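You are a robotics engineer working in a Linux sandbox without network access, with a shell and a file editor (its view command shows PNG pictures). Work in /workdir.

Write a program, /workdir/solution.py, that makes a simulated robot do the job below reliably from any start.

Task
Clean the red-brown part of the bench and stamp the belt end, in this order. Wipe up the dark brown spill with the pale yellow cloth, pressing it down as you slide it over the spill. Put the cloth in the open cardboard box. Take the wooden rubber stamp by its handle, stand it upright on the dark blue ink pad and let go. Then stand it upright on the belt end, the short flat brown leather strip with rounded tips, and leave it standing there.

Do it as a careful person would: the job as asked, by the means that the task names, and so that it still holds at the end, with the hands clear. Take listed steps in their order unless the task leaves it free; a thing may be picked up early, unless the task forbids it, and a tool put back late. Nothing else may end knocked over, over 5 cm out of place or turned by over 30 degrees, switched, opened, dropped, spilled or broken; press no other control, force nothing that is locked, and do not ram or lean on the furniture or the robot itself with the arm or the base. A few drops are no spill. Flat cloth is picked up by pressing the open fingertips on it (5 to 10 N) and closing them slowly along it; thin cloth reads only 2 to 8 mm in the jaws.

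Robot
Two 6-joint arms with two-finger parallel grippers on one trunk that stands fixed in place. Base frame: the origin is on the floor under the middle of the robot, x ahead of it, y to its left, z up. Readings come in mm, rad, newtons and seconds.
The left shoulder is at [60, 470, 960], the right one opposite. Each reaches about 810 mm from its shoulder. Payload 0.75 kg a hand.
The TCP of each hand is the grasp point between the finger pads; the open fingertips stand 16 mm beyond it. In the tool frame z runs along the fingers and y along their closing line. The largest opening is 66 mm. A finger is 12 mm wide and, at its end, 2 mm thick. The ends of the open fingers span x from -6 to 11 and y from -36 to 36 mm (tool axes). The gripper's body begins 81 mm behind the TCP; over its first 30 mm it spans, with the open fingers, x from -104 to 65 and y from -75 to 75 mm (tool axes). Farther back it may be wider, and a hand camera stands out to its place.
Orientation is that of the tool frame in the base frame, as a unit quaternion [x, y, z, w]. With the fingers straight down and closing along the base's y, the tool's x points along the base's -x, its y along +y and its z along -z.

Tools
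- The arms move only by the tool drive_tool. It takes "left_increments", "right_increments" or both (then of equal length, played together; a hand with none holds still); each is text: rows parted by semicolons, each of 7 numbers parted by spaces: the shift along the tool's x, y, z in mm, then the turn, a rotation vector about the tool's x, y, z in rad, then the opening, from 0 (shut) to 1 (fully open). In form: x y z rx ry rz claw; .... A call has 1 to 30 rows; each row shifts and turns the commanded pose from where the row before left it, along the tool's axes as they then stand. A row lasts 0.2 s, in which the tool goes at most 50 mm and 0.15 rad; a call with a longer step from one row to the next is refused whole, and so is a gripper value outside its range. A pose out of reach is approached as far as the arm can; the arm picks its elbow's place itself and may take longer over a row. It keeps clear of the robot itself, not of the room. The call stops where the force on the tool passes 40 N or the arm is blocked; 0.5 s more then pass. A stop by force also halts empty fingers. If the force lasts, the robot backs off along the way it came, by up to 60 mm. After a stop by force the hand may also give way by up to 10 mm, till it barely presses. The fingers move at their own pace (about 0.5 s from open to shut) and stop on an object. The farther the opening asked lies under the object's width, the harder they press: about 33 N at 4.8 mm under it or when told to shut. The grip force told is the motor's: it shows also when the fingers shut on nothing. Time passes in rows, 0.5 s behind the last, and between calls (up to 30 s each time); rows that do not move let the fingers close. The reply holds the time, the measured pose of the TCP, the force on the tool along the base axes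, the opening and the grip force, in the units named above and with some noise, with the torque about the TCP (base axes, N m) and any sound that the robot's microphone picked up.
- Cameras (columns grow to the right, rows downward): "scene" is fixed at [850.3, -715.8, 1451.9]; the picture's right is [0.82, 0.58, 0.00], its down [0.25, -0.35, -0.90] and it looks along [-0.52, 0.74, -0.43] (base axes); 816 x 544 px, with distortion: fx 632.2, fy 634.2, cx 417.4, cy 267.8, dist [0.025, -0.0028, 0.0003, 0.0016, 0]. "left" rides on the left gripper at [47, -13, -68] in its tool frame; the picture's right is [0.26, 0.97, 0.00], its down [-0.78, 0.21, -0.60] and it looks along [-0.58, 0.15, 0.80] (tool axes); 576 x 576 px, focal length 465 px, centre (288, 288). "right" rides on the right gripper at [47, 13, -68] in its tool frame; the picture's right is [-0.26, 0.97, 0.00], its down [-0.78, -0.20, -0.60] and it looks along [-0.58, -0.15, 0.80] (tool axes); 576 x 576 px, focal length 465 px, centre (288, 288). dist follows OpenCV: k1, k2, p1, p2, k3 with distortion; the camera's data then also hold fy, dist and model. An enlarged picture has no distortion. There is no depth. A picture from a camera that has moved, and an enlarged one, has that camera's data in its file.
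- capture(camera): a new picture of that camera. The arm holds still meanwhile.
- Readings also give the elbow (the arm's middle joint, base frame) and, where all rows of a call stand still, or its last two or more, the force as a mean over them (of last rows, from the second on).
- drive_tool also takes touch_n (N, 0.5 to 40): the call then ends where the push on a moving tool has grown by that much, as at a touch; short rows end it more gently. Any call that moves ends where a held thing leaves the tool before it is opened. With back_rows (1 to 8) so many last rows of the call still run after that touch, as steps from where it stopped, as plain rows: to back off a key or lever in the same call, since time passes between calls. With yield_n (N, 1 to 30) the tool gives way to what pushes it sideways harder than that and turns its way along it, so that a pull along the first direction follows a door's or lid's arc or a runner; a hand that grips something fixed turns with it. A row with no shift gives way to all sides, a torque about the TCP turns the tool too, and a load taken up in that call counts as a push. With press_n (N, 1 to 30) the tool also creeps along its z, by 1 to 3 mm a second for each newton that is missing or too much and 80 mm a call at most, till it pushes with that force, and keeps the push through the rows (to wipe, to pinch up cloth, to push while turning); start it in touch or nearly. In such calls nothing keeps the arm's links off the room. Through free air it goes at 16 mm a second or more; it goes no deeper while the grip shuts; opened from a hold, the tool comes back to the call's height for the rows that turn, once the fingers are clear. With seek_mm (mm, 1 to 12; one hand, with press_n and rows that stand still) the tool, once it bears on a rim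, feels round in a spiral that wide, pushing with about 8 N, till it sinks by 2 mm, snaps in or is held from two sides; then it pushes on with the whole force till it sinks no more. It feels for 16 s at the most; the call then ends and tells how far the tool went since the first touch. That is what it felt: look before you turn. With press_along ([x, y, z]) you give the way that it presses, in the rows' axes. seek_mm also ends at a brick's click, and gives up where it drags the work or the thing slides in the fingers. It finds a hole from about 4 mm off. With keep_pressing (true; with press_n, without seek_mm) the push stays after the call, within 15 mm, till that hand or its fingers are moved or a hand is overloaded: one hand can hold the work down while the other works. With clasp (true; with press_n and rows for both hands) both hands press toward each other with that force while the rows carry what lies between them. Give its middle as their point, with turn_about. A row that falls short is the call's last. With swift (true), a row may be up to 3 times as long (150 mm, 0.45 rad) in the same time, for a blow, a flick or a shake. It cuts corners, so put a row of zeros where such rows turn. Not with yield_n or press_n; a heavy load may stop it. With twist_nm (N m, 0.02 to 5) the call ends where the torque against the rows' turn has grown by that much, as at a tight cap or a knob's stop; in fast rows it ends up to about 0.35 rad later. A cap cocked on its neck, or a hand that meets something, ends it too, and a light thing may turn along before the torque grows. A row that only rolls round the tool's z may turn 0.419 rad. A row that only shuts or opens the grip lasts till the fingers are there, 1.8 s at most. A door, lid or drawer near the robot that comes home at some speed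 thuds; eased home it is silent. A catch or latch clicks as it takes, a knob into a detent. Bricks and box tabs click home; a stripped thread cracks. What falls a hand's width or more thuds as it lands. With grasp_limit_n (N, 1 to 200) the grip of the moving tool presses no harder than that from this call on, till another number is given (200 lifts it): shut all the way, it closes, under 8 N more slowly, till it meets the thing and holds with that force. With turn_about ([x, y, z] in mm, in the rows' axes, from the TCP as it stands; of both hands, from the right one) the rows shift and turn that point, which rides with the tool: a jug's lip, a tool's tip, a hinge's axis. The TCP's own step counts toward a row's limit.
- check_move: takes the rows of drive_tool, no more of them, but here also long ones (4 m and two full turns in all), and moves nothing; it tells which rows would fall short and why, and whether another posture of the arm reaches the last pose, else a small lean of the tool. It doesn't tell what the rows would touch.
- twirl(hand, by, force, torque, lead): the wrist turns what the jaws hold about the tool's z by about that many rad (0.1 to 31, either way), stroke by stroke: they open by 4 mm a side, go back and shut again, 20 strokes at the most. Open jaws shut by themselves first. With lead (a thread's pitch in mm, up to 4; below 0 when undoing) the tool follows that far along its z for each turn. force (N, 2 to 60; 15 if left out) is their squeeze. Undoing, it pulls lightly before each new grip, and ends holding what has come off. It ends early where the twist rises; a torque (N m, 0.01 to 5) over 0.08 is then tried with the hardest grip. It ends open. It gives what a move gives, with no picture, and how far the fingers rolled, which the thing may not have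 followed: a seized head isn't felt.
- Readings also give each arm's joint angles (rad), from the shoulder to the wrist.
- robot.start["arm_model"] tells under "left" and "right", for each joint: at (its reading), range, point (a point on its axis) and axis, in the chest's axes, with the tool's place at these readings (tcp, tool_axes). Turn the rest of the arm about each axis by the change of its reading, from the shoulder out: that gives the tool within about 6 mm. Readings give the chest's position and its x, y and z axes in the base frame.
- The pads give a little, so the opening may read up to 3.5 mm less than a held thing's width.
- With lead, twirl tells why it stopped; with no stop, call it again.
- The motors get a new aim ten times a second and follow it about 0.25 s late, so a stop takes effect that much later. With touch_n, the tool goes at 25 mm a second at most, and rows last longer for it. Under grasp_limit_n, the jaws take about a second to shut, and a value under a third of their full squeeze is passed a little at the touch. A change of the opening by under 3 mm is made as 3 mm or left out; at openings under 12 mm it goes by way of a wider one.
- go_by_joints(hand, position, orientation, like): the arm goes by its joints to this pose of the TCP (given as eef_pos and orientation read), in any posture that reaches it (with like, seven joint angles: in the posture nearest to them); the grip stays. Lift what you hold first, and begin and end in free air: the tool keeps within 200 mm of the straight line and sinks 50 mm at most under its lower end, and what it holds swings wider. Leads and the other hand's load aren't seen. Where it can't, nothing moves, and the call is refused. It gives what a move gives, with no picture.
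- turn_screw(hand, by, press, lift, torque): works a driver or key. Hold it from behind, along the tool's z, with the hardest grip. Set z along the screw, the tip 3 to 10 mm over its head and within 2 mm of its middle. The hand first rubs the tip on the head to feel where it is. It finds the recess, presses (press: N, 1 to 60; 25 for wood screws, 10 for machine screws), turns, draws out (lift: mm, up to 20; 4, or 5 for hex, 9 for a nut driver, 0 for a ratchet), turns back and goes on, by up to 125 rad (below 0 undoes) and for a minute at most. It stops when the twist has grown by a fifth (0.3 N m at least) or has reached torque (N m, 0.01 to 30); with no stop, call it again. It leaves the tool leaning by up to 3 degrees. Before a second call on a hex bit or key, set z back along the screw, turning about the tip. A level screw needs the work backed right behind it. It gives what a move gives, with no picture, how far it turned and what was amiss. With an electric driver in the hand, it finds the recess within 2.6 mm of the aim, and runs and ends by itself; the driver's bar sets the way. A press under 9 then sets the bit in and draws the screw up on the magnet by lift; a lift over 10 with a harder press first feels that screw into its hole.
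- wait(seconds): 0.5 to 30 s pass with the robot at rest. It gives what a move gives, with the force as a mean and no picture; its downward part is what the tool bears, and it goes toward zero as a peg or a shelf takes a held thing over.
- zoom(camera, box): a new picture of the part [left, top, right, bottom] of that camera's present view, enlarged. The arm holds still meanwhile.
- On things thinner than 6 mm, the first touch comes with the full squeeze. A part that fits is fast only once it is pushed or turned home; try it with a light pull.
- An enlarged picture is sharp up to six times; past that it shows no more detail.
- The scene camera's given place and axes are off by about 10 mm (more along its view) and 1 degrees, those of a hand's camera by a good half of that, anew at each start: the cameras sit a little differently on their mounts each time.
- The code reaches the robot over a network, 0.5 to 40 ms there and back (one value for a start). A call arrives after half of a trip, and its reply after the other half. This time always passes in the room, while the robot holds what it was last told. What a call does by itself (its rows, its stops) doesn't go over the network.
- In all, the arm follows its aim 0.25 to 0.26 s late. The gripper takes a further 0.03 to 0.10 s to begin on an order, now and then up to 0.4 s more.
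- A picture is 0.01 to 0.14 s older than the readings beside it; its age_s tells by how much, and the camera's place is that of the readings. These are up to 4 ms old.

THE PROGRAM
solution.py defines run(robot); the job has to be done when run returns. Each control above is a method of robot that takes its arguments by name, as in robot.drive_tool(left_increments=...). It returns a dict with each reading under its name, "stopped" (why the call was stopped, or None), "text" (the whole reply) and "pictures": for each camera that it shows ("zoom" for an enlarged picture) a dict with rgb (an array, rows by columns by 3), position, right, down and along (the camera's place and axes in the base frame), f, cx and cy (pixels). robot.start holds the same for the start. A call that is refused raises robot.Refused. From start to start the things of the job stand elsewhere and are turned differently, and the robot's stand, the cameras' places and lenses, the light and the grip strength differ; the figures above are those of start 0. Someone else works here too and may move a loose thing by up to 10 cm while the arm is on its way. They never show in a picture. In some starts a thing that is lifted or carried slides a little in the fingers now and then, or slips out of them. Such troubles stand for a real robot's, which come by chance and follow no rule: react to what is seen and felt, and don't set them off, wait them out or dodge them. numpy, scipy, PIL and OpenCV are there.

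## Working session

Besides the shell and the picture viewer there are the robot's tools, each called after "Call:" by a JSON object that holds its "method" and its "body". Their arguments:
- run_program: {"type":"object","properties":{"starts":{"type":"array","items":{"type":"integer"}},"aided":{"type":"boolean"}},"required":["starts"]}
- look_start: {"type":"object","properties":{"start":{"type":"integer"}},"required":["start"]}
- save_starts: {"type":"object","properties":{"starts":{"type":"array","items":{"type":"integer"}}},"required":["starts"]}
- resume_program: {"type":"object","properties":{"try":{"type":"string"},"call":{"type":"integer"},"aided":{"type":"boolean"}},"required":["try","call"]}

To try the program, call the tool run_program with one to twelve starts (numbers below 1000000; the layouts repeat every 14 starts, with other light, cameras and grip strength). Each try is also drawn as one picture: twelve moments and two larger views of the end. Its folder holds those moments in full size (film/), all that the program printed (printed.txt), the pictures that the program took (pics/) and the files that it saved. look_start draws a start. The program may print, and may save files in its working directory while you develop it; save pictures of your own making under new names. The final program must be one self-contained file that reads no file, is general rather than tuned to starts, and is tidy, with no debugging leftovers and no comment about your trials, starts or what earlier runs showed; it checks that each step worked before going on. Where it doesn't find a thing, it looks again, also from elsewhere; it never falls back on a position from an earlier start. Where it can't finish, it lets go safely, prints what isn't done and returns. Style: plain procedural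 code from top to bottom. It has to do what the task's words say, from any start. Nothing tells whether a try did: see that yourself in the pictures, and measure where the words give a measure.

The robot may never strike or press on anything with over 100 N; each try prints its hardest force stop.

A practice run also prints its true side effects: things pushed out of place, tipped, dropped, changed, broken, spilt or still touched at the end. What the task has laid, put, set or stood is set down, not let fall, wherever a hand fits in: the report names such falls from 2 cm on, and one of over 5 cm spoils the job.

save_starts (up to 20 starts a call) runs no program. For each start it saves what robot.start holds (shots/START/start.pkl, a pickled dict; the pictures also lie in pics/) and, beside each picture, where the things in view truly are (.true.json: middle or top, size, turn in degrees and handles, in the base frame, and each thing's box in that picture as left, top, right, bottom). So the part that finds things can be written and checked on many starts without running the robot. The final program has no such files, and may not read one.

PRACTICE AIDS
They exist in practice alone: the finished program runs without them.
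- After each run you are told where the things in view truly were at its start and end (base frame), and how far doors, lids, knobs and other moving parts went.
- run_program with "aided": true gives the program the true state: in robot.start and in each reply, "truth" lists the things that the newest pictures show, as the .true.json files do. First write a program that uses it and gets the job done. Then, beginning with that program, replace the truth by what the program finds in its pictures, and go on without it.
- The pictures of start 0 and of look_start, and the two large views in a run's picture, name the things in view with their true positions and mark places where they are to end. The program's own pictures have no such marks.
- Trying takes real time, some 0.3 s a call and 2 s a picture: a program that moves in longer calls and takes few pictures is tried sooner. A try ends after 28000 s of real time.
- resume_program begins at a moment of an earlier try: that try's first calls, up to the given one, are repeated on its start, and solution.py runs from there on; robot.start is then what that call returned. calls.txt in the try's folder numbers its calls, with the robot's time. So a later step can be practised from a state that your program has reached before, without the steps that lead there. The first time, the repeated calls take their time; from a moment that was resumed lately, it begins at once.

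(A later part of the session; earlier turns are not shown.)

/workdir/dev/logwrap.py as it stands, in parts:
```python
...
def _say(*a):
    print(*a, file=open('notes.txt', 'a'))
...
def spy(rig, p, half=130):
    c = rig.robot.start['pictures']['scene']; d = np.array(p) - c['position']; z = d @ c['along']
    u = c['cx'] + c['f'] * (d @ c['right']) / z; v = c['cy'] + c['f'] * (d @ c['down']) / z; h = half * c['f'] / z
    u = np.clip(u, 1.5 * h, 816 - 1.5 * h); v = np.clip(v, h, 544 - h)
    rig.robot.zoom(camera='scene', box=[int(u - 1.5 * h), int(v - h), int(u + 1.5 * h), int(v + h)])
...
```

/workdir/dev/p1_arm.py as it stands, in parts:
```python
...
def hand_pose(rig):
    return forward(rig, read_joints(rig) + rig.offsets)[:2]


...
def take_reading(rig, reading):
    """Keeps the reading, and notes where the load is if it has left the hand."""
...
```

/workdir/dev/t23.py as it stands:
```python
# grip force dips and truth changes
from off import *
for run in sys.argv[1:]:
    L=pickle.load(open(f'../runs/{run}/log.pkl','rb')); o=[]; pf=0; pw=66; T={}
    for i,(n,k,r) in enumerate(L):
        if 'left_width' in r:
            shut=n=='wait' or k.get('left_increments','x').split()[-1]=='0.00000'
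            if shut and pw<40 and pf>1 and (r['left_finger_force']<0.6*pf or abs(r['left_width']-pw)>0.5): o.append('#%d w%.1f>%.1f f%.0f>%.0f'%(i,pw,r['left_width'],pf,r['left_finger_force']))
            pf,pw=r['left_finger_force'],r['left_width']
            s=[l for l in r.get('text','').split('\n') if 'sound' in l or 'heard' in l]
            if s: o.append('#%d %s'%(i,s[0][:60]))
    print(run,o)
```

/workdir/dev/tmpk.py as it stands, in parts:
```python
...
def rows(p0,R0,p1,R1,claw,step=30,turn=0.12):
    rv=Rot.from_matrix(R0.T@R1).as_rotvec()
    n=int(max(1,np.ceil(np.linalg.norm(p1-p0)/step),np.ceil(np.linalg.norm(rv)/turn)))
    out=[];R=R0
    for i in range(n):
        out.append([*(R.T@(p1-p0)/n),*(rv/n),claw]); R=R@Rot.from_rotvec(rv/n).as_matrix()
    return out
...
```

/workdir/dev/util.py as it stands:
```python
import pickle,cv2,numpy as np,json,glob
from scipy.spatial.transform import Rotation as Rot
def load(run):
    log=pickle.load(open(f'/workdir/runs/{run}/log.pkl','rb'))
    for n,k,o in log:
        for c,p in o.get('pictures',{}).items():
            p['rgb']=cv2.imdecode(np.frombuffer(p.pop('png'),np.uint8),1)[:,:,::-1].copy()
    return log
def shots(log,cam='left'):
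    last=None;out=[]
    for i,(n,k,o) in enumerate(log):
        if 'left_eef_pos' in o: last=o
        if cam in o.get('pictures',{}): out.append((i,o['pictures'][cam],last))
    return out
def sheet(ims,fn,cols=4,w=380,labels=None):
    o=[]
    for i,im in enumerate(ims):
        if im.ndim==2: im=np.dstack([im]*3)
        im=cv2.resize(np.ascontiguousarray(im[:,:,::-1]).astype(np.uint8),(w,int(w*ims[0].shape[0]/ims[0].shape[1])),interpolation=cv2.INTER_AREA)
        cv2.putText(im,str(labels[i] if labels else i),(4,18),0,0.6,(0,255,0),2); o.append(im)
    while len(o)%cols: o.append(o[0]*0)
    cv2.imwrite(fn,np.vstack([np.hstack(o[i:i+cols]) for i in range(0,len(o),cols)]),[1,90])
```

Call:
{"method": "run_program", "body": {"starts": [1001,2002,3004,4007,5011,60013,70019,81234,123456,345679,777777,999331]}}

```text
start 1001: the program ran to its end; ended at 199 s after 135 calls; force stops 0; side effects: none; picture: runs/016_start1001/film.png
truly, at the start (base frame, mm): polishing cloth middle [701.0, 259.0, 886.0], its own corners [[600.0, 256.0, 886.0], [702.0, 163.0, 886.0], [798.0, 261.0, 888.0], [697.0, 354.0, 886.0]], 100% lying open; offcut box middle [510.0, -6.0, 920.0], turned -109.0 degrees; rubber stamp middle [564.0, 316.0, 924.0], turned -73.0 degrees; ink pad middle [394.0, 258.0, 892.0], turned -69.0 degrees; belt end blank middle [325.0, 113.0, 887.0], turned -45.0 degrees
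truly, at the end (base frame, mm): polishing cloth middle [515.0, -6.0, 905.0], its own corners [[518.0, 42.0, 890.0], [475.0, -16.0, 892.0], [521.0, -59.0, 895.0], [507.0, 3.0, 890.0]], 29% lying open; offcut box middle [510.0, -6.0, 920.0], turned -110.0 degrees; rubber stamp middle [326.0, 114.0, 928.0], turned -45.0 degrees; ink pad middle [394.0, 258.0, 892.0], turned -69.0 degrees; belt end blank middle [325.0, 113.0, 887.0], turned -45.0 degrees
truly, parts that move: sanding drum turns from 0 (shut) to 360 (open) degrees: 0 at the start, 0 to 0 on the way, 0 at the end; rotary tool switch slides from 0 (shut) to 7 (open) mm: 0 at the start, 0 to 0 on the way, 0 at the end
The job is done.

start 2002: the program ran to its end; ended at 211 s after 136 calls; force stops 0; side effects: none; picture: runs/016_start2002/film.png
truly, at the start (base frame, mm): polishing cloth middle [736.0, 224.0, 886.0], its own corners [[636.0, 221.0, 886.0], [737.0, 128.0, 886.0], [833.0, 226.0, 888.0], [732.0, 319.0, 886.0]], 100% lying open; offcut box middle [536.0, -48.0, 920.0], turned 6.0 degrees; rubber stamp middle [542.0, 310.0, 924.0], turned 172.0 degrees; ink pad middle [452.0, 128.0, 892.0], turned 24.0 degrees; belt end blank middle [361.0, 78.0, 887.0], turned -45.0 degrees; small leather offcut middle [489.0, -21.0, 890.0], turned 23.0 degrees; small leather offcut middle [579.0, -13.0, 890.0], turned 2.0 degrees
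truly, at the end (base frame, mm): polishing cloth middle [547.0, -41.0, 905.0], its own corners [[497.0, 14.0, 890.0], [545.0, -92.0, 894.0], [569.0, -34.0, 892.0], [520.0, -28.0, 892.0]], 32% lying open; offcut box middle [536.0, -48.0, 920.0], turned 6.0 degrees; rubber stamp middle [360.0, 77.0, 928.0], turned 135.0 degrees; ink pad middle [452.0, 128.0, 892.0], turned 24.0 degrees; belt end blank middle [361.0, 78.0, 887.0], turned -45.0 degrees
The job is done.

start 3004: the program ran to its end; ended at 188 s after 129 calls; force stops 0; side effects: none; picture: runs/016_start3004/film.png
truly, at the start (base frame, mm): polishing cloth middle [701.0, 259.0, 886.0], its own corners [[600.0, 256.0, 886.0], [702.0, 163.0, 886.0], [798.0, 261.0, 888.0], [697.0, 354.0, 886.0]], 100% lying open; offcut box middle [535.0, -30.0, 920.0], turned -48.0 degrees; rubber stamp middle [511.0, 346.0, 924.0], turned 128.0 degrees; ink pad middle [371.0, 205.0, 892.0], turned -115.0 degrees; belt end blank middle [325.0, 113.0, 887.0], turned -45.0 degrees; small leather offcut middle [483.0, -18.0, 890.0], turned -50.0 degrees
truly, at the end (base frame, mm): polishing cloth middle [541.0, -26.0, 902.0], its own corners [[478.0, 31.0, 890.0], [528.0, -54.0, 890.0], [613.0, -56.0, 895.0], [541.0, -7.0, 894.0]], 47% lying open; offcut box middle [535.0, -30.0, 920.0], turned -48.0 degrees; rubber stamp middle [326.0, 114.0, 928.0], turned 135.0 degrees; ink pad middle [371.0, 205.0, 892.0], turned -115.0 degrees; belt end blank middle [325.0, 113.0, 887.0], turned -45.0 degrees
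truly, parts that move: sanding drum turns from 0 (shut) to 360 (open) degrees: 0 at the start, 0 to 0 on the way, 0 at the end; rotary tool switch slides from 0 (shut) to 7 (open) mm: 0 at the start, 0 to 0 on the way, 0 at the end
The job is done.

start 4007: the program ran to its end; ended at 209 s after 132 calls; force stops 0; side effects: none; picture: runs/016_start4007/film.png
truly, at the start (base frame, mm): polishing cloth middle [701.0, 259.0, 886.0], its own corners [[600.0, 256.0, 886.0], [702.0, 163.0, 886.0], [798.0, 261.0, 888.0], [697.0, 354.0, 886.0]], 100% lying open; offcut box middle [549.0, -21.0, 920.0], turned 38.0 degrees; rubber stamp middle [576.0, 297.0, 924.0], turned 156.0 degrees; ink pad middle [445.0, 124.0, 892.0], turned -56.0 degrees; belt end blank middle [325.0, 113.0, 887.0], turned -45.0 degrees
truly, at the end (base frame, mm): polishing cloth middle [552.0, -12.0, 906.0], its own corners [[520.0, 25.0, 890.0], [574.0, -57.0, 894.0], [561.0, -1.0, 893.0], [531.0, 26.0, 890.0]], 36% lying open; offcut box middle [549.0, -21.0, 920.0], turned 38.0 degrees; rubber stamp middle [325.0, 112.0, 928.0], turned 135.0 degrees; ink pad middle [445.0, 124.0, 892.0], turned -56.0 degrees; belt end blank middle [325.0, 113.0, 887.0], turned -45.0 degrees
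truly, parts that move: sanding drum turns from 0 (shut) to 360 (open) degrees: 0 at the start, 0 to 0 on the way, 0 at the end; rotary tool switch slides from 0 (shut) to 7 (open) mm: 0 at the start, 0 to 0 on the way, 0 at the end
The job is done.

start 5011: the program ran to its end; ended at 212 s after 127 calls; force stops 0; side effects: none; picture: runs/016_start5011/film.png
truly, at the start (base frame, mm): polishing cloth middle [736.0, 224.0, 886.0], its own corners [[636.0, 221.0, 886.0], [737.0, 128.0, 886.0], [833.0, 226.0, 888.0], [732.0, 319.0, 886.0]], 100% lying open; offcut box middle [558.0, -35.0, 920.0], turned -39.0 degrees; rubber stamp middle [504.0, 251.0, 924.0], turned -132.0 degrees; ink pad middle [448.0, 120.0, 892.0], turned 117.0 degrees; belt end blank middle [361.0, 78.0, 887.0], turned -45.0 degrees; small leather offcut middle [504.0, -31.0, 890.0], turned -41.0 degrees; small leather offcut middle [543.0, 17.0, 890.0], turned -22.0 degrees; small leather offcut middle [574.0, -88.0, 890.0], turned -38.0 degrees; small leather offcut middle [613.0, -39.0, 890.0], turned -43.0 degrees
truly, at the end (base frame, mm): polishing cloth middle [537.0, -9.0, 907.0], its own corners [[496.0, 30.0, 890.0], [537.0, -38.0, 890.0], [549.0, -3.0, 892.0], [517.0, -6.0, 890.0]], 27% lying open; offcut box middle [558.0, -35.0, 920.0], turned -39.0 degrees; rubber stamp middle [360.0, 76.0, 928.0], turned -45.0 degrees; ink pad middle [448.0, 119.0, 892.0], turned 117.0 degrees; belt end blank middle [361.0, 78.0, 887.0], turned -45.0 degrees; small leather offcut middle [504.0, -31.0, 890.0], turned -41.0 degrees; small leather offcut middle [543.0, 17.0, 890.0], turned -22.0 degrees; small leather offcut middle [574.0, -88.0, 890.0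], turned -38.0 degrees; small leather offcut middle [613.0, -39.0, 890.0], turned -43.0 degrees
truly, parts that move: sanding drum turns from 0 (shut) to 360 (open) degrees: 0 at the start, 0 to 0 on the way, 0 at the end; rotary tool switch slides from 0 (shut) to 7 (open) mm: 0 at the start, 0 to 0 on the way, 0 at the end
The job is done.

start 60013: the program ran to its end; ended at 204 s after 131 calls; force stops 0; side effects: none; picture: runs/016_start60013/film.png
truly, at the start (base frame, mm): polishing cloth middle [701.0, 259.0, 886.0], its own corners [[600.0, 256.0, 886.0], [702.0, 163.0, 886.0], [798.0, 261.0, 888.0], [697.0, 354.0, 886.0]], 100% lying open; offcut box middle [523.0, -23.0, 920.0], turned -125.0 degrees; rubber stamp middle [506.0, 342.0, 924.0], turned -166.0 degrees; ink pad middle [409.0, 283.0, 892.0], turned 142.0 degrees; belt end blank middle [325.0, 113.0, 887.0], turned -45.0 degrees
truly, at the end (base frame, mm): polishing cloth middle [507.0, -32.0, 907.0], its own corners [[472.0, -2.0, 892.0], [522.0, -36.0, 896.0], [542.0, -51.0, 890.0], [508.0, 0.0, 891.0]], 31% lying open; offcut box middle [523.0, -23.0, 920.0], turned -126.0 degrees; rubber stamp middle [326.0, 114.0, 928.0], turned -45.0 degrees; ink pad middle [409.0, 283.0, 892.0], turned 142.0 degrees; belt end blank middle [325.0, 113.0, 887.0], turned -45.0 degrees
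truly, parts that move: sanding drum turns from 0 (shut) to 360 (open) degrees: 0 at the start, 0 to 0 on the way, 0 at the end; rotary tool switch slides from 0 (shut) to 7 (open) mm: 0 at the start, 0 to 0 on the way, 0 at the end
The job is done.

start 70019: the program ran to its end; ended at 193 s after 131 calls; force stops 0; side effects: none; picture: runs/016_start70019/film.png
truly, at the start (base frame, mm): polishing cloth middle [701.0, 259.0, 886.0], its own corners [[600.0, 256.0, 886.0], [702.0, 163.0, 886.0], [798.0, 261.0, 888.0], [697.0, 354.0, 886.0]], 100% lying open; offcut box middle [559.0, -85.0, 920.0], turned 132.0 degrees; rubber stamp middle [539.0, 410.0, 924.0], turned 146.0 degrees; ink pad middle [448.0, 107.0, 892.0], turned 138.0 degrees; belt end blank middle [325.0, 113.0, 887.0], turned -45.0 degrees; small leather offcut middle [505.0, -72.0, 890.0], turned 128.0 degrees
truly, at the end (base frame, mm): polishing cloth middle [543.0, -76.0, 902.0], its own corners [[485.0, -22.0, 890.0], [535.0, -82.0, 895.0], [604.0, -113.0, 896.0], [555.0, -51.0, 890.0]], 38% lying open; offcut box middle [559.0, -85.0, 920.0], turned 132.0 degrees; rubber stamp middle [326.0, 112.0, 928.0], turned 135.0 degrees; ink pad middle [448.0, 107.0, 892.0], turned 138.0 degrees; belt end blank middle [325.0, 113.0, 887.0], turned -45.0 degrees
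truly, parts that move: sanding drum turns from 0 (shut) to 360 (open) degrees: 0 at the start, 0 to 0 on the way, 0 at the end; rotary tool switch slides from 0 (shut) to 7 (open) mm: 0 at the start, 0 to 0 on the way, 0 at the end
The job is done.

start 81234: the program ran to its end; ended at 195 s after 128 calls; force stops 0; side effects: none; picture: runs/016_start81234/film.png
truly, at the start (base frame, mm): polishing cloth middle [701.0, 259.0, 886.0], its own corners [[600.0, 256.0, 886.0], [702.0, 163.0, 886.0], [798.0, 261.0, 888.0], [697.0, 354.0, 886.0]], 100% lying open; offcut box middle [512.0, -76.0, 920.0], turned -51.0 degrees; rubber stamp middle [515.0, 364.0, 924.0], turned -60.0 degrees; ink pad middle [413.0, 264.0, 892.0], turned 123.0 degrees; belt end blank middle [325.0, 113.0, 887.0], turned -45.0 degrees
truly, at the end (base frame, mm): polishing cloth middle [495.0, -65.0, 905.0], its own corners [[477.0, -44.0, 891.0], [506.0, -72.0, 893.0], [548.0, -120.0, 891.0], [502.0, -32.0, 893.0]], 36% lying open; offcut box middle [512.0, -76.0, 920.0], turned -51.0 degrees; rubber stamp middle [326.0, 112.0, 928.0], turned -45.0 degrees; ink pad middle [413.0, 265.0, 892.0], turned 123.0 degrees; belt end blank middle [325.0, 113.0, 887.0], turned -45.0 degrees
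truly, parts that move: sanding drum turns from 0 (shut) to 360 (open) degrees: 0 at the start, 0 to 0 on the way, 0 at the end; rotary tool switch slides from 0 (shut) to 7 (open) mm: 0 at the start, 0 to 0 on the way, 0 at the end
The job is done.

start 123456: the program ran to its end; ended at 194 s after 128 calls; force stops 0; side effects: none; picture: runs/016_start123456/film.png
truly, at the start (base frame, mm): polishing cloth middle [701.0, 259.0, 886.0], its own corners [[600.0, 256.0, 886.0], [702.0, 163.0, 886.0], [798.0, 261.0, 888.0], [697.0, 354.0, 886.0]], 100% lying open; offcut box middle [515.0, -28.0, 920.0], turned 33.0 degrees; rubber stamp middle [549.0, 356.0, 924.0], turned -73.0 degrees; ink pad middle [432.0, 125.0, 892.0], turned -35.0 degrees; belt end blank middle [325.0, 113.0, 887.0], turned -45.0 degrees
truly, at the end (base frame, mm): polishing cloth middle [513.0, -28.0, 907.0], its own corners [[491.0, 15.0, 890.0], [514.0, -39.0, 891.0], [576.0, -27.0, 893.0], [498.0, -1.0, 892.0]], 34% lying open; offcut box middle [515.0, -28.0, 920.0], turned 32.0 degrees; rubber stamp middle [324.0, 114.0, 928.0], turned -44.0 degrees; ink pad middle [432.0, 125.0, 892.0], turned -35.0 degrees; belt end blank middle [325.0, 113.0, 887.0], turned -45.0 degrees
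truly, parts that move: sanding drum turns from 0 (shut) to 360 (open) degrees: 0 at the start, 0 to 0 on the way, 0 at the end; rotary tool switch slides from 0 (shut) to 7 (open) mm: 0 at the start, 0 to 0 on the way, 0 at the end
The job is done.

start 345679: the program ran to its end; ended at 200 s after 134 calls; force stops 0; side effects: none; picture: runs/016_start345679/film.png
truly, at the start (base frame, mm): polishing cloth middle [701.0, 259.0, 886.0], its own corners [[600.0, 256.0, 886.0], [702.0, 163.0, 886.0], [798.0, 261.0, 888.0], [697.0, 354.0, 886.0]], 100% lying open; offcut box middle [559.0, -85.0, 920.0], turned 132.0 degrees; rubber stamp middle [539.0, 410.0, 924.0], turned 146.0 degrees; ink pad middle [448.0, 107.0, 892.0], turned 138.0 degrees; belt end blank middle [325.0, 113.0, 887.0], turned -45.0 degrees
truly, at the end (base frame, mm): polishing cloth middle [544.0, -70.0, 907.0], its own corners [[477.0, -47.0, 890.0], [545.0, -100.0, 894.0], [582.0, -61.0, 890.0], [530.0, -65.0, 891.0]], 31% lying open; offcut box middle [559.0, -85.0, 920.0], turned 132.0 degrees; rubber stamp middle [326.0, 112.0, 928.0], turned 135.0 degrees; ink pad middle [448.0, 107.0, 892.0], turned 138.0 degrees; belt end blank middle [325.0, 113.0, 887.0], turned -45.0 degrees
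truly, parts that move: sanding drum turns from 0 (shut) to 360 (open) degrees: 0 at the start, 0 to 0 on the way, 0 at the end; rotary tool switch slides from 0 (shut) to 7 (open) mm: 0 at the start, 0 to 0 on the way, 0 at the end
The job is done.

start 777777: the program ran to its end; ended at 201 s after 131 calls; force stops 0; side effects: none; picture: runs/016_start777777/film.png
truly, at the start (base frame, mm): polishing cloth middle [701.0, 259.0, 886.0], its own corners [[600.0, 256.0, 886.0], [702.0, 163.0, 886.0], [798.0, 261.0, 888.0], [697.0, 354.0, 886.0]], 100% lying open; offcut box middle [510.0, -6.0, 920.0], turned -109.0 degrees; rubber stamp middle [564.0, 316.0, 924.0], turned -73.0 degrees; ink pad middle [394.0, 258.0, 892.0], turned -69.0 degrees; belt end blank middle [325.0, 113.0, 887.0], turned -45.0 degrees; small leather offcut middle [495.0, 45.0, 890.0], turned -111.0 degrees
truly, at the end (base frame, mm): polishing cloth middle [512.0, -2.0, 908.0], its own corners [[508.0, 65.0, 890.0], [479.0, -11.0, 890.0], [510.0, -47.0, 892.0], [504.0, 15.0, 891.0]], 32% lying open; offcut box middle [510.0, -6.0, 920.0], turned -110.0 degrees; rubber stamp middle [325.0, 113.0, 928.0], turned -45.0 degrees; ink pad middle [394.0, 258.0, 892.0], turned -69.0 degrees; belt end blank middle [325.0, 113.0, 887.0], turned -45.0 degrees; small leather offcut middle [495.0, 45.0, 890.0], turned -111.0 degrees
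truly, parts that move: rotary tool switch slides from 0 (shut) to 7 (open) mm: 0 at the start, 0 to 0 on the way, 0 at the end
The job is done.

start 999331: the program ran to its end; ended at 193 s after 129 calls; force stops 0; side effects: none; picture: runs/016_start999331/film.png
truly, at the start (base frame, mm): polishing cloth middle [701.0, 259.0, 886.0], its own corners [[600.0, 256.0, 886.0], [702.0, 163.0, 886.0], [798.0, 261.0, 888.0], [697.0, 354.0, 886.0]], 100% lying open; offcut box middle [555.0, -33.0, 920.0], turned -146.0 degrees; rubber stamp middle [538.0, 332.0, 924.0], turned 43.0 degrees; ink pad middle [422.0, 286.0, 892.0], turned 89.0 degrees; belt end blank middle [325.0, 113.0, 887.0], turned -45.0 degrees
truly, at the end (base frame, mm): polishing cloth middle [552.0, -33.0, 905.0], its own corners [[503.0, 11.0, 890.0], [568.0, -44.0, 890.0], [523.0, -64.0, 893.0], [581.0, 8.0, 893.0]], 33% lying open; offcut box middle [555.0, -33.0, 920.0], turned -146.0 degrees; rubber stamp middle [323.0, 113.0, 928.0], turned 135.0 degrees; ink pad middle [422.0, 286.0, 892.0], turned 89.0 degrees; belt end blank middle [325.0, 113.0, 887.0], turned -45.0 degrees
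truly, parts that move: sanding drum turns from 0 (shut) to 360 (open) degrees: 0 at the start, 0 to 0 on the way, 0 at the end; rotary tool switch slides from 0 (shut) to 7 (open) mm: 0 at the start, 0 to 0 on the way, 0 at the end
The job is done.
```

```bash
cd /workdir/dev; python chk.py $(cd ../runs; ls -d 016_*); python t23.py $(cd ../runs; ls -d 016_*) | tail -30
```

```text
016_start1001 left ['1.0 0'] stamp moved ['[-0.17, 0.1,'] inbox ['0.11'] kept ['0.84'] []
016_start123456 left ['1.0 0'] stamp moved ['[-0.54, -0.29,'] inbox ['0.07'] kept ['0.6'] []
016_start2002 left ['1.0 0'] stamp moved ['[-0.25, -0.16,'] inbox ['0.13'] kept ['0.73'] []
016_start3004 left ['1.0 0'] stamp moved ['[-0.28, 0.12,'] inbox ['0.18'] kept ['0.84'] []
016_start345679 left ['1.0 0'] stamp moved ['[0.03, -0.3,'] inbox ['0.1'] kept ['0.85'] []
016_start4007 left ['1.0 0'] stamp moved ['[0.18, 0.31,'] inbox ['0.13'] kept ['0.82'] []
016_start5011 left ['1.0 0'] stamp moved ['[0.65, 0.02,'] inbox ['0.06'] kept ['0.91'] []
016_start60013 left ['1.0 0'] stamp moved ['[0.06, -0.48,'] inbox ['0.07'] kept ['0.77'] []
016_start70019 left ['1.0 0'] stamp moved ['[0.27, 0.29,'] inbox ['0.11'] kept ['0.94'] []
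016_start777777 left ['1.0 0'] stamp moved ['[-0.72, 0.14,'] inbox ['0.1'] kept ['0.81'] []
016_start81234 left ['1.0 0'] stamp moved ['[-0.1, -0.11,'] inbox ['0.12'] kept ['0.72'] []
016_start999331 left ['1.0 0'] stamp moved ['[-0.25, 0.5,'] inbox ['0.09'] kept ['0.95'] []
016_start1001 []
016_start123456 []
016_start2002 []
016_start3004 []
016_start345679 []
016_start4007 ['#33 w3.8>2.3 f5>33']
016_start5011 []
016_start60013 ['#118 w21.1>20.2 f34>32']
016_start70019 []
016_start777777 []
016_start81234 ['#83 w21.7>22.4 f33>31']
016_start999331 ['#39 w3.4>2.8 f5>4']
```

View /workdir/dev/a.jpg

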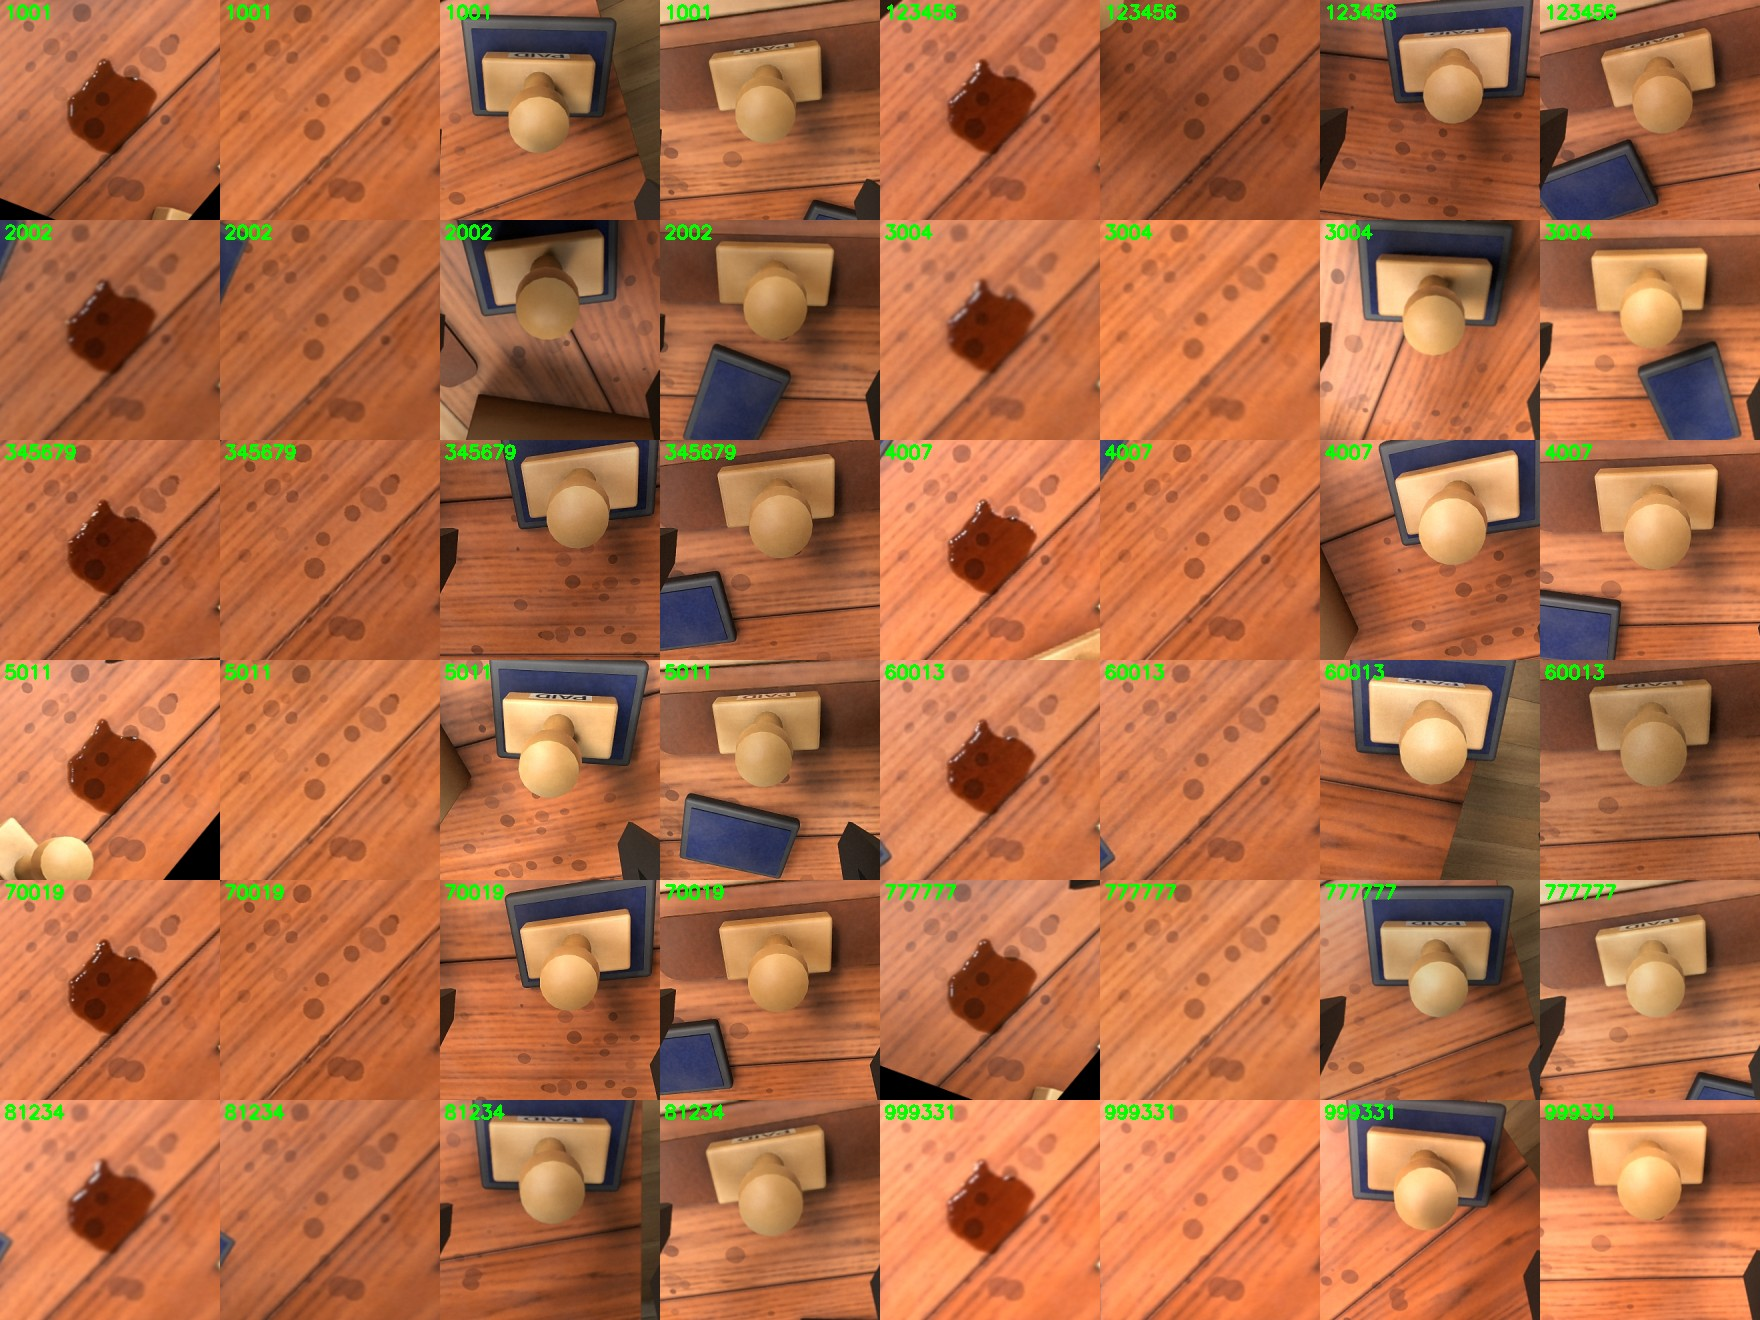

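```bash
cd /workdir && cat runs/016_start1001/notes.txt | cut -c1-170; cat dev/t23.py; ls runs/016_start1001 runs/016_start1001/film
```

```text
#21 t21 patch cloth [702.12, 269.94, 884.31] 19277.61 0.99 | w 66.0 0.0 F [17.9, -8.7, 8.2] 
#21 t21 patch spill [529.9, 228.76, 884.31] 1703.92 1.0 | w 66.0 0.0 F [17.9, -8.7, 8.2] 
#21 t21 survey 884.31 [562.66, 324.95, 884.31] [512.27, 3.42, 884.31] [393.76, 264.77, 884.31] [325.81, 119.12, 884.31] [702.12, 269.94, 884.31] [529.9, 228.76, 884.31] |
#24 t35 patch cloth [701.45, 269.52, 884.31] 19555.7 0.99 | w 66.0 0.1 F [-21.6, 7.2, -6.7] 
#24 t35 locate cloth [-0.67, -0.41, 0.0] [0.0, 0.0, 0.0] | w 66.0 0.1 F [-21.6, 7.2, -6.7] 
#24 t35 plan 15.45 22.38 [701.45, 269.52, 886.31] lean 39 yaw 13 | w 66.0 0.1 F [-21.6, 7.2, -6.7] 
#29 t40 under 0.91 | w 66.0 0.0 F [4.4, -2.3, 5.6] 
#32 t50 pinched [3.11, -0.09, 2.31] | w 2.2 20.9 F [3.4, -1.6, 11.3] 
#33 t54 wipe option 16 8.95 21.73 | w 2.2 21.2 F [2.6, 0.3, -7.0] 
#33 t54 plan -10.25 21.73 lean 6 yaw 48 | w 2.2 21.2 F [2.6, 0.3, -7.0] 
#40 t76 wiped 0.98 [9.28, -2.07, -0.22] | w 2.0 20.5 F [19.6, -9.5, 13.9] 
#42 t79 wipe option 16 21.29 15.41 | w 2.2 21.0 F [-22.1, 9.9, -11.8] 
#42 t79 plan 2.09 15.41 lean 3 yaw 63 | w 2.2 21.0 F [-22.1, 9.9, -11.8] 
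#49 t101 wiped 0.15 [11.22, 12.84, -0.18] | w 2.2 21.2 F [-9.3, 14.8, 15.2] 
#55 t109 left 1.0 0 | w 2.2 20.8 F [-16.3, 3.0, -9.8] 
#55 t109 plan 35.73 20.27 [512.27, 3.42, 934.31] lean 27 yaw -46 | w 2.2 20.8 F [-16.3, 3.0, -9.8] 
#58 t114 box kept 0.84 | w 2.2 20.7 F [-13.9, 15.0, -5.8] 
#60 t118 down [0.16, -1.03, -1.91] | w 2.2 20.8 F [3.8, -4.9, 6.1] 
#67 t126 patch cloth [764.7, -231.92, 884.31] 1761.31 0.03 | w 65.6 0.0 F [3.5, -4.3, -5.3] 
#67 t126 in box 0.11 None | w 65.6 0.0 F [3.5, -4.3, -5.3] 
#70 t130 locate stamp [-0.17, 0.1, 0.0] [0.9, 1.0, 0.99] | w 65.6 0.1 F [-19.1, 5.6, -7.9] 
#73 t133 locate pad [0.02, -0.82, 0.0] [0.95, 1.0, 1.0] | w 65.6 0.0 F [14.3, -8.8, 5.1] 
#73 t133 off pad [-4.84, -179.37, -0.06] 0.9 0.95 | w 65.6 0.0 F [14.3, -8.8, 5.1] 
#73 t133 plan 0.17 109.88 lean 0 yaw 4 | w 65.6 0.0 F [14.3, -8.8, 5.1] 
#76 t136 stamp at 20 [-0.2, -0.14, 0.0] 0.88 1.0 | w 65.6 0.1 F [-24.5, 6.4, -8.6] 
#80 t140 stamp at 0 [-0.43, 0.2, 0.0] 0.87 1.0 | w 65.6 0.0 F [-16.7, 4.1, -2.3] 
#84 t144 gripped [0.5, -2.74, 57.97] | w 22.4 32.4 F [-1.1, 0.1, -0.4] 
#89 t150 held [2.13, 1.86, -1.87] [-0.2, 0.32, 0.19] 0.92 0.65 | w 22.3 32.2 F [15.3, -8.6, 1.3] 
#89 t150 target [-1.4, 0.79, 1.8] 0.99 0.69 0.98 | w 22.3 32.2 F [15.3, -8.6, 1.3] 
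#91 t151 hover [-0.49, 0.3, 15.91] | w 22.4 32.0 F [-13.8, 7.4, -5.2] 
#93 t152 held [-0.45, -0.41, -0.44] [-0.25, -0.13, -0.3] 0.94 0.65 | w 22.4 31.5 F [-13.1, 7.4, -4.7] 
#93 t152 target [-1.19, 0.63, 1.8] 0.99 0.81 0.96 | w 22.4 31.5 F [-13.1, 7.4, -4.7] 
#94 t153 hover [0.16, -0.36, 11.15] | w 22.4 32.4 F [1.6, -0.2, 5.9] 
#95 t154 hover [1.3, 1.08, 2.4] | w 22.4 32.1 F [2.2, -1.9, 13.4] 
#96 t157 set [1.83, 1.43, 2.28] | w 22.4 31.9 F [4.0, -3.4, 12.4] 
#101 t162 after stamp [1.97, 1.5, 0.0] 0.85 1.0 | w 66.0 0.0 F [1.4, -0.3, -7.5] 
#101 t162 target [-1.17, 0.45, 1.83] 1.01 0.9 0.7 | w 66.0 0.0 F [1.4, -0.3, -7.5] 
#101 t162 off pad [0.68, -2.38, -0.0] 0.85 0.95 | w 66.0 0.0 F [1.4, -0.3, -7.5] 
#104 t165 locate stamp [0.87, -0.46, 0.0] [0.88, 1.0, 0.99] | w 66.0 0.0 F [13.4, -7.9, 2.7] 
#107 t168 locate belt [-0.13, 0.57, 0.0] [0.6, 1.0, 0.95] | w 66.0 0.1 F [-7.9, 12.4, -8.1] 
#107 t168 off belt [49.79, -153.84, -0.43] 0.88 0.6 | w 66.0 0.1 F [-7.9, 12.4, -8.1] 
#107 t168 plan 0.72 86.03 lean 0 yaw -1 | w 66.0 0.1 F [-7.9, 12.4, -8.1] 
#110 t171 stamp at 20 [-0.88, 0.46, 0.0] 0.87 1.0 | w 66.0 0.0 F [-12.5, 7.2, -3.8] 
#113 t174 stamp at 0 [-0.03, 0.1, 0.0] 0.74 1.0 | w 66.0 0.0 F [0.1, -0.6, 4.2] 
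#116 t178 gripped [3.24, 1.34, 54.77] | w 21.5 31.8 F [-10.3, 6.1, 0.8] 
#121 t183 held [0.41, -0.37, -2.79] [0.82, 0.28, 0.22] 0.93 0.67 | w 21.5 31.9 F [-9.7, 14.2, -4.5] 
#121 t183 target [0.25, -0.89, 0.74] 1.0 0.89 0.86 | w 21.5 31.9 F [-9.7, 14.2, -4.5] 
#123 t185 hover [0.11, 0.12, 16.33] | w 21.5 32.2 F [9.1, -11.3, -4.0] 
#125 t186 held [-0.37, 0.16, 0.22] [-0.09, -0.05, -0.3] 0.93 0.67 | w 21.5 31.7 F [8.7, -10.7, -2.9] 
#125 t186 target [0.46, -0.93, 1.2] 0.99 0.91 0.55 | w 21.5 31.7 F [8.7, -10.7, -2.9] 
#127 t188 hover [-0.18, 0.06, 8.74] | w 21.5 31.3 F [-2.3, 3.7, 2.1] 
#128 t189 hover [0.93, -0.06, 1.93] | w 21.5 31.8 F [2.9, -4.4, 9.1] 
#129 t191 set [1.46, -0.45, 1.71] | w 21.4 32.2 F [4.2, -4.7, 10.6] 
#134 t196 after stamp [1.53, 0.36, 0.0] 0.86 1.0 | w 66.0 0.0 F [0.8, -0.6, -7.6] 
#134 t196 target [0.25, -0.79, 0.94] 0.94 0.92 0.69 | w 66.0 0.0 F [0.8, -0.6, -7.6] 
#134 t196 off belt [-0.85, -1.32, -0.0] 0.86 0.6 | w 66.0 0.0 F [0.8, -0.6, -7.6] 
# grip force dips and truth changes
from off import *
for run in sys.argv[1:]:
    L=pickle.load(open(f'../runs/{run}/log.pkl','rb')); o=[]; pf=0; pw=66; T={}
    for i,(n,k,r) in enumerate(L):
        if 'left_width' in r:
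            shut=n=='wait' or k.get('left_increments','x').split()[-1]=='0.00000'
            if shut and pw<40 and pf>1 and (r['left_finger_force']<0.6*pf or abs(r['left_width']-pw)>0.5): o.append('#%d w%.1f>%.1f f%.0f>%.0f'%(i,pw,r['left_width'],pf,r['left_finger_force']))
            pf,pw=r['left_finger_force'],r['left_width']
            s=[l for l in r.get('text','').split('\n') if 'sound' in l or 'heard' in l]
            if s: o.append('#%d %s'%(i,s[0][:60]))
    print(run,o)
runs/016_start1001:
calls.txt
film
film.png
log.pkl
notes.txt
pics
printed.txt
solution.py
states.pkl

runs/016_start1001/film:
00_0s.png
01_11s.png
02_39s.png
03_50s.png
04_71s.png
05_83s.png
06_104s.png
07_114s.png
08_136s.png
09_152s.png
10_180s.png
11_199s.png
```

```bash
cd /workdir/dev && cat off.py | head -60; cat > t24.py <<'E'
# survey positions against the layouts' truth
from off import *
import glob,re,json,ast
for d in sorted(glob.glob('../runs/01[3-9]_start*')):
    s=int(d.split('start')[1])
    try: l=[x for x in open(d+'/notes.txt') if ' survey ' in x][0]
    except Exception: continue
    P=[ast.literal_eval(x) for x in re.findall(r'\[[^\]]*\]',l)][:5]
    print(s%14,s,[[round(v) for v in p[:2]] for p in P])
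E
python t24.py | sort -n
```

```text
# offline helpers: calibrate from a logged run
from util import *
import time,os,types,sys
np.set_printoptions(suppress=True,linewidth=200,precision=2)
def module(*parts):
    m=types.ModuleType('sol'); exec(compile(''.join(open('/workdir/dev/'+p).read() for p in parts),'sol','exec'),m.__dict__); return m
SURV={i:('007' if i in (1,8,9) else '008')+f'_start{i}' for i in range(14)}
def truth(st):
    T={}
    for c in ['scene','left']:
        for t in json.load(open(f'/workdir/shots/{st%14}/pics/000_{c}.true.json'))['things']: T.setdefault(t['name'],t)
    return dict(cloth=T['polishing cloth'],box=T['offcut box'],stamp=T['rubber stamp'],pad=T['ink pad'],belt=T['belt end blank'])
def rig_views(m,run,n=8):
    L=load(run); rig=m.make_rig(types.SimpleNamespace(start=L[0][2])); V=[]
    for i,p,r in shots(L)[:n]:
        rig.reading=r; V.append(m.hand_view(rig,p))
    m.calibrate(rig,V)
    return L,rig,V
S2={s:('009' if s in (15,26) else '010')+f'_start{s}' for s in range(15,29)}
def cached(s): return pickle.load(open(f'/workdir/dev/cache/{s}.pkl','rb'))
def draw(m,v,shape,place,axes,im=None,col=(0,255,0)):
    im=v.rgb.copy() if im is None else im
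    P=m.evidence(v,shape,place,axes)
    if not P: return im
    P=P[0]
    for q in m.project(v,P): 
        if abs(q).max()<3000: cv2.circle(im,(int(q[0]*16),int(q[1]*16)),14,col,-1,cv2.LINE_AA,4)
    return im
def yawof(axes): return np.degrees(np.arctan2(axes[1,0],axes[0,0]))
PARTS=('p1_arm.py','p2_cam.py','p3_see.py','p4_look.py','p5_job.py')
def replay(m,run):
    """-> L, at(i) giving (rig as at picture i, view)"""
    L=load(run); S,inland=pickle.load(open(f'/workdir/runs/{run}/states.pkl','rb'))
    def at(i,cal=None):
        rig=types.SimpleNamespace(**pickle.loads(S[i])); rig.inland=inland; rig.scene=None; rig.robot=types.SimpleNamespace(start=L[0][2])
        last=pickle.loads(S[max(S)])
        if rig.wood is None:
            for k in ('offsets','mount','bench','wood'): setattr(rig,k,last[k])
        rig.reading=[o for n,k,o in L[:i+1] if 'left_eef_pos' in o][-1]
        p=L[i][2]['pictures'].get('left')
        return rig,(m.describe(m.hand_view(rig,p),rig.wood) if p else None)
    return L,at
0 2002 [[537, 310], [532, -47], [447, 128], [355, 79], [734, 224]]
0 42 [[537, 309], [533, -46], [447, 127], [355, 78], [735, 224]]
1 29 [[574, 351], [466, -8], [390, 208], [324, 115], [701, 264]]
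1 43 [[573, 351], [465, -7], [390, 208], [323, 116], [700, 263]]
2 30 [[499, 400], [489, 2], [371, 230], [323, 118], [700, 267]]
2 44 [[499, 401], [489, 2], [372, 230], [324, 119], [700, 268]]
3 31 [[580, 303], [556, -14], [450, 129], [331, 117], [707, 267]]
3 4007 [[579, 303], [556, -13], [450, 129], [330, 118], [706, 267]]
3 45 [[580, 303], [557, -14], [451, 128], [331, 116], [706, 266]]
4 123456 [[560, 354], [524, -28], [441, 123], [333, 113], [713, 257]]
4 32 [[560, 354], [524, -28], [441, 124], [333, 113], [712, 257]]
5 33 [[533, 416], [560, -77], [446, 111], [323, 117], [699, 267]]
5 345679 [[533, 416], [558, -76], [445, 112], [323, 118], [697, 268]]
5 47 [[534, 417], [559, -76], [446, 112], [323, 117], [698, 267]]
5 70019 [[533, 416], [559, -77], [445, 111], [323, 117], [698, 267]]
6 34 [[514, 362], [510, -78], [411, 262], [322, 111], [701, 256]]
6 48 [[514, 362], [509, -77], [411, 263], [322, 112], [699, 256]]
6 81234 [[514, 362], [510, -77], [411, 263], [322, 112], [701, 257]]
7 1001 [[563, 325], [512, 3], [394, 265], [326, 119], [702, 270]]
7 35 [[563, 324], [514, 3], [394, 264], [327, 118], [703, 270]]
7 777777 [[562, 325], [512, 4], [393, 265], [326, 120], [702, 270]]
8 3004 [[510, 343], [532, -32], [368, 202], [322, 112], [701, 255]]
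8 36 [[510, 342], [531, -32], [368, 202], [322, 111], [701, 254]]
9 37 [[511, 347], [531, -17], [415, 287], [332, 116], [710, 266]]
9 60013 [[511, 346], [530, -17], [415, 286], [332, 117], [709, 265]]
10 38 [[610, 326], [478, -46], [419, 254], [323, 105], [705, 240]]
11 39 [[542, 330], [556, -33], [425, 285], [326, 113], [706, 257]]
11 999331 [[541, 329], [556, -32], [425, 285], [327, 114], [713, 258]]
12 40 [[554, 350], [609, -57], [447, 128], [366, 76], [745, 220]]
12 54 [[555, 350], [608, -56], [448, 127], [367, 77], [746, 220]]
13 41 [[511, 249], [563, -35], [454, 117], [367, 76], [744, 220]]
13 5011 [[510, 248], [562, -36], [453, 117], [365, 76], [744, 220]]
13 55 [[510, 249], [562, -36], [453, 117], [365, 77], [744, 220]]
13 69 [[511, 249], [563, -35], [454, 118], [366, 77], [744, 221]]
13 83 [[511, 248], [561, -36], [453, 117], [366, 76], [745, 220]]
13 97 [[511, 249], [563, -36], [454, 117], [366, 76], [744, 220]]
```

```bash
cd /workdir/dev && cat > inject.py <<'E'

# ---- fault injection (development only) ----
import inspect as _ins, os as _os
_drive = drive; _CNT = {}; _FAULTS = []
_TABLE = FAULT_TABLE
def drive(rig, rows, **options):
    chain = '>'.join(f.function for f in _ins.stack()[1:8][::-1])
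    for f in list(_FAULTS):
        pat, n, part = f
        if rig.load and pat in chain:
            _CNT[f] = _CNT.get(f, 0) + 1
            if _CNT[f] == n:
                _FAULTS.remove(f)
                k = max(1, int(len(rows) * part)); op = 0.2 if rig.load == 'cloth' else 0.55
                _say('INJECT', f, k, len(rows))
                rr = rows[:k][-26:] ; rest = rows[:k][:-26]
                if rest: _drive(rig, rest, **options)
                rr = rr + [[*r[:6], op] for r in rows[k:k + 2]] + [[0] * 6 + [op]] * 2
                load, rig.load = rig.load, None
                _drive(rig, rr); _drive(rig, [[0] * 7] * 3); rig.load = load
                try:
                    take_reading(rig, rig.reading)
                finally:
                    spy(rig, np.r_[hand_pose(rig)[0][:2], rig.bench + 40], 170)
                return 'injected'
    return _drive(rig, rows, **options)
_run2 = run
def run(robot):
    _CNT.clear()
    key = int(round(sum(robot.start['left_eef_pos']) * 10 + sum(robot.start['right_eef_pos']) * 70))
    _FAULTS[:] = [t[(key // 7 ** i) % len(t)] for i, t in enumerate(_TABLE)]
    print('faults', _FAULTS)
    _run2(robot)
E
cat > bi.sh <<'E'
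#!/bin/bash
# bi.sh 'table'  -> dev build with injected faults
cd /workdir/dev; sed "s/FAULT_TABLE/$1/" inject.py > tmp_inject.py; ./build.sh p1_arm.py p2_cam.py p3_see.py p4_look.py p5_job.py logwrap.py tmp_inject.py
E
chmod +x bi.sh
./bi.sh '[[("wipe>travel>go",1,0.5),("wipe>rise",1,0.8),("lower_into_box>travel>go",1,0.3),("lower_into_box>travel>go",1,0.55),("lower_into_box>travel>go",1,0.8)],[("carry>go",2,0.6),("carry>go",3,0.6),("carry>go",5,0.3),("carry>go",6,0.7),("hang_over",1,0.5)]]'
```

```text
1341 ../solution.py
```

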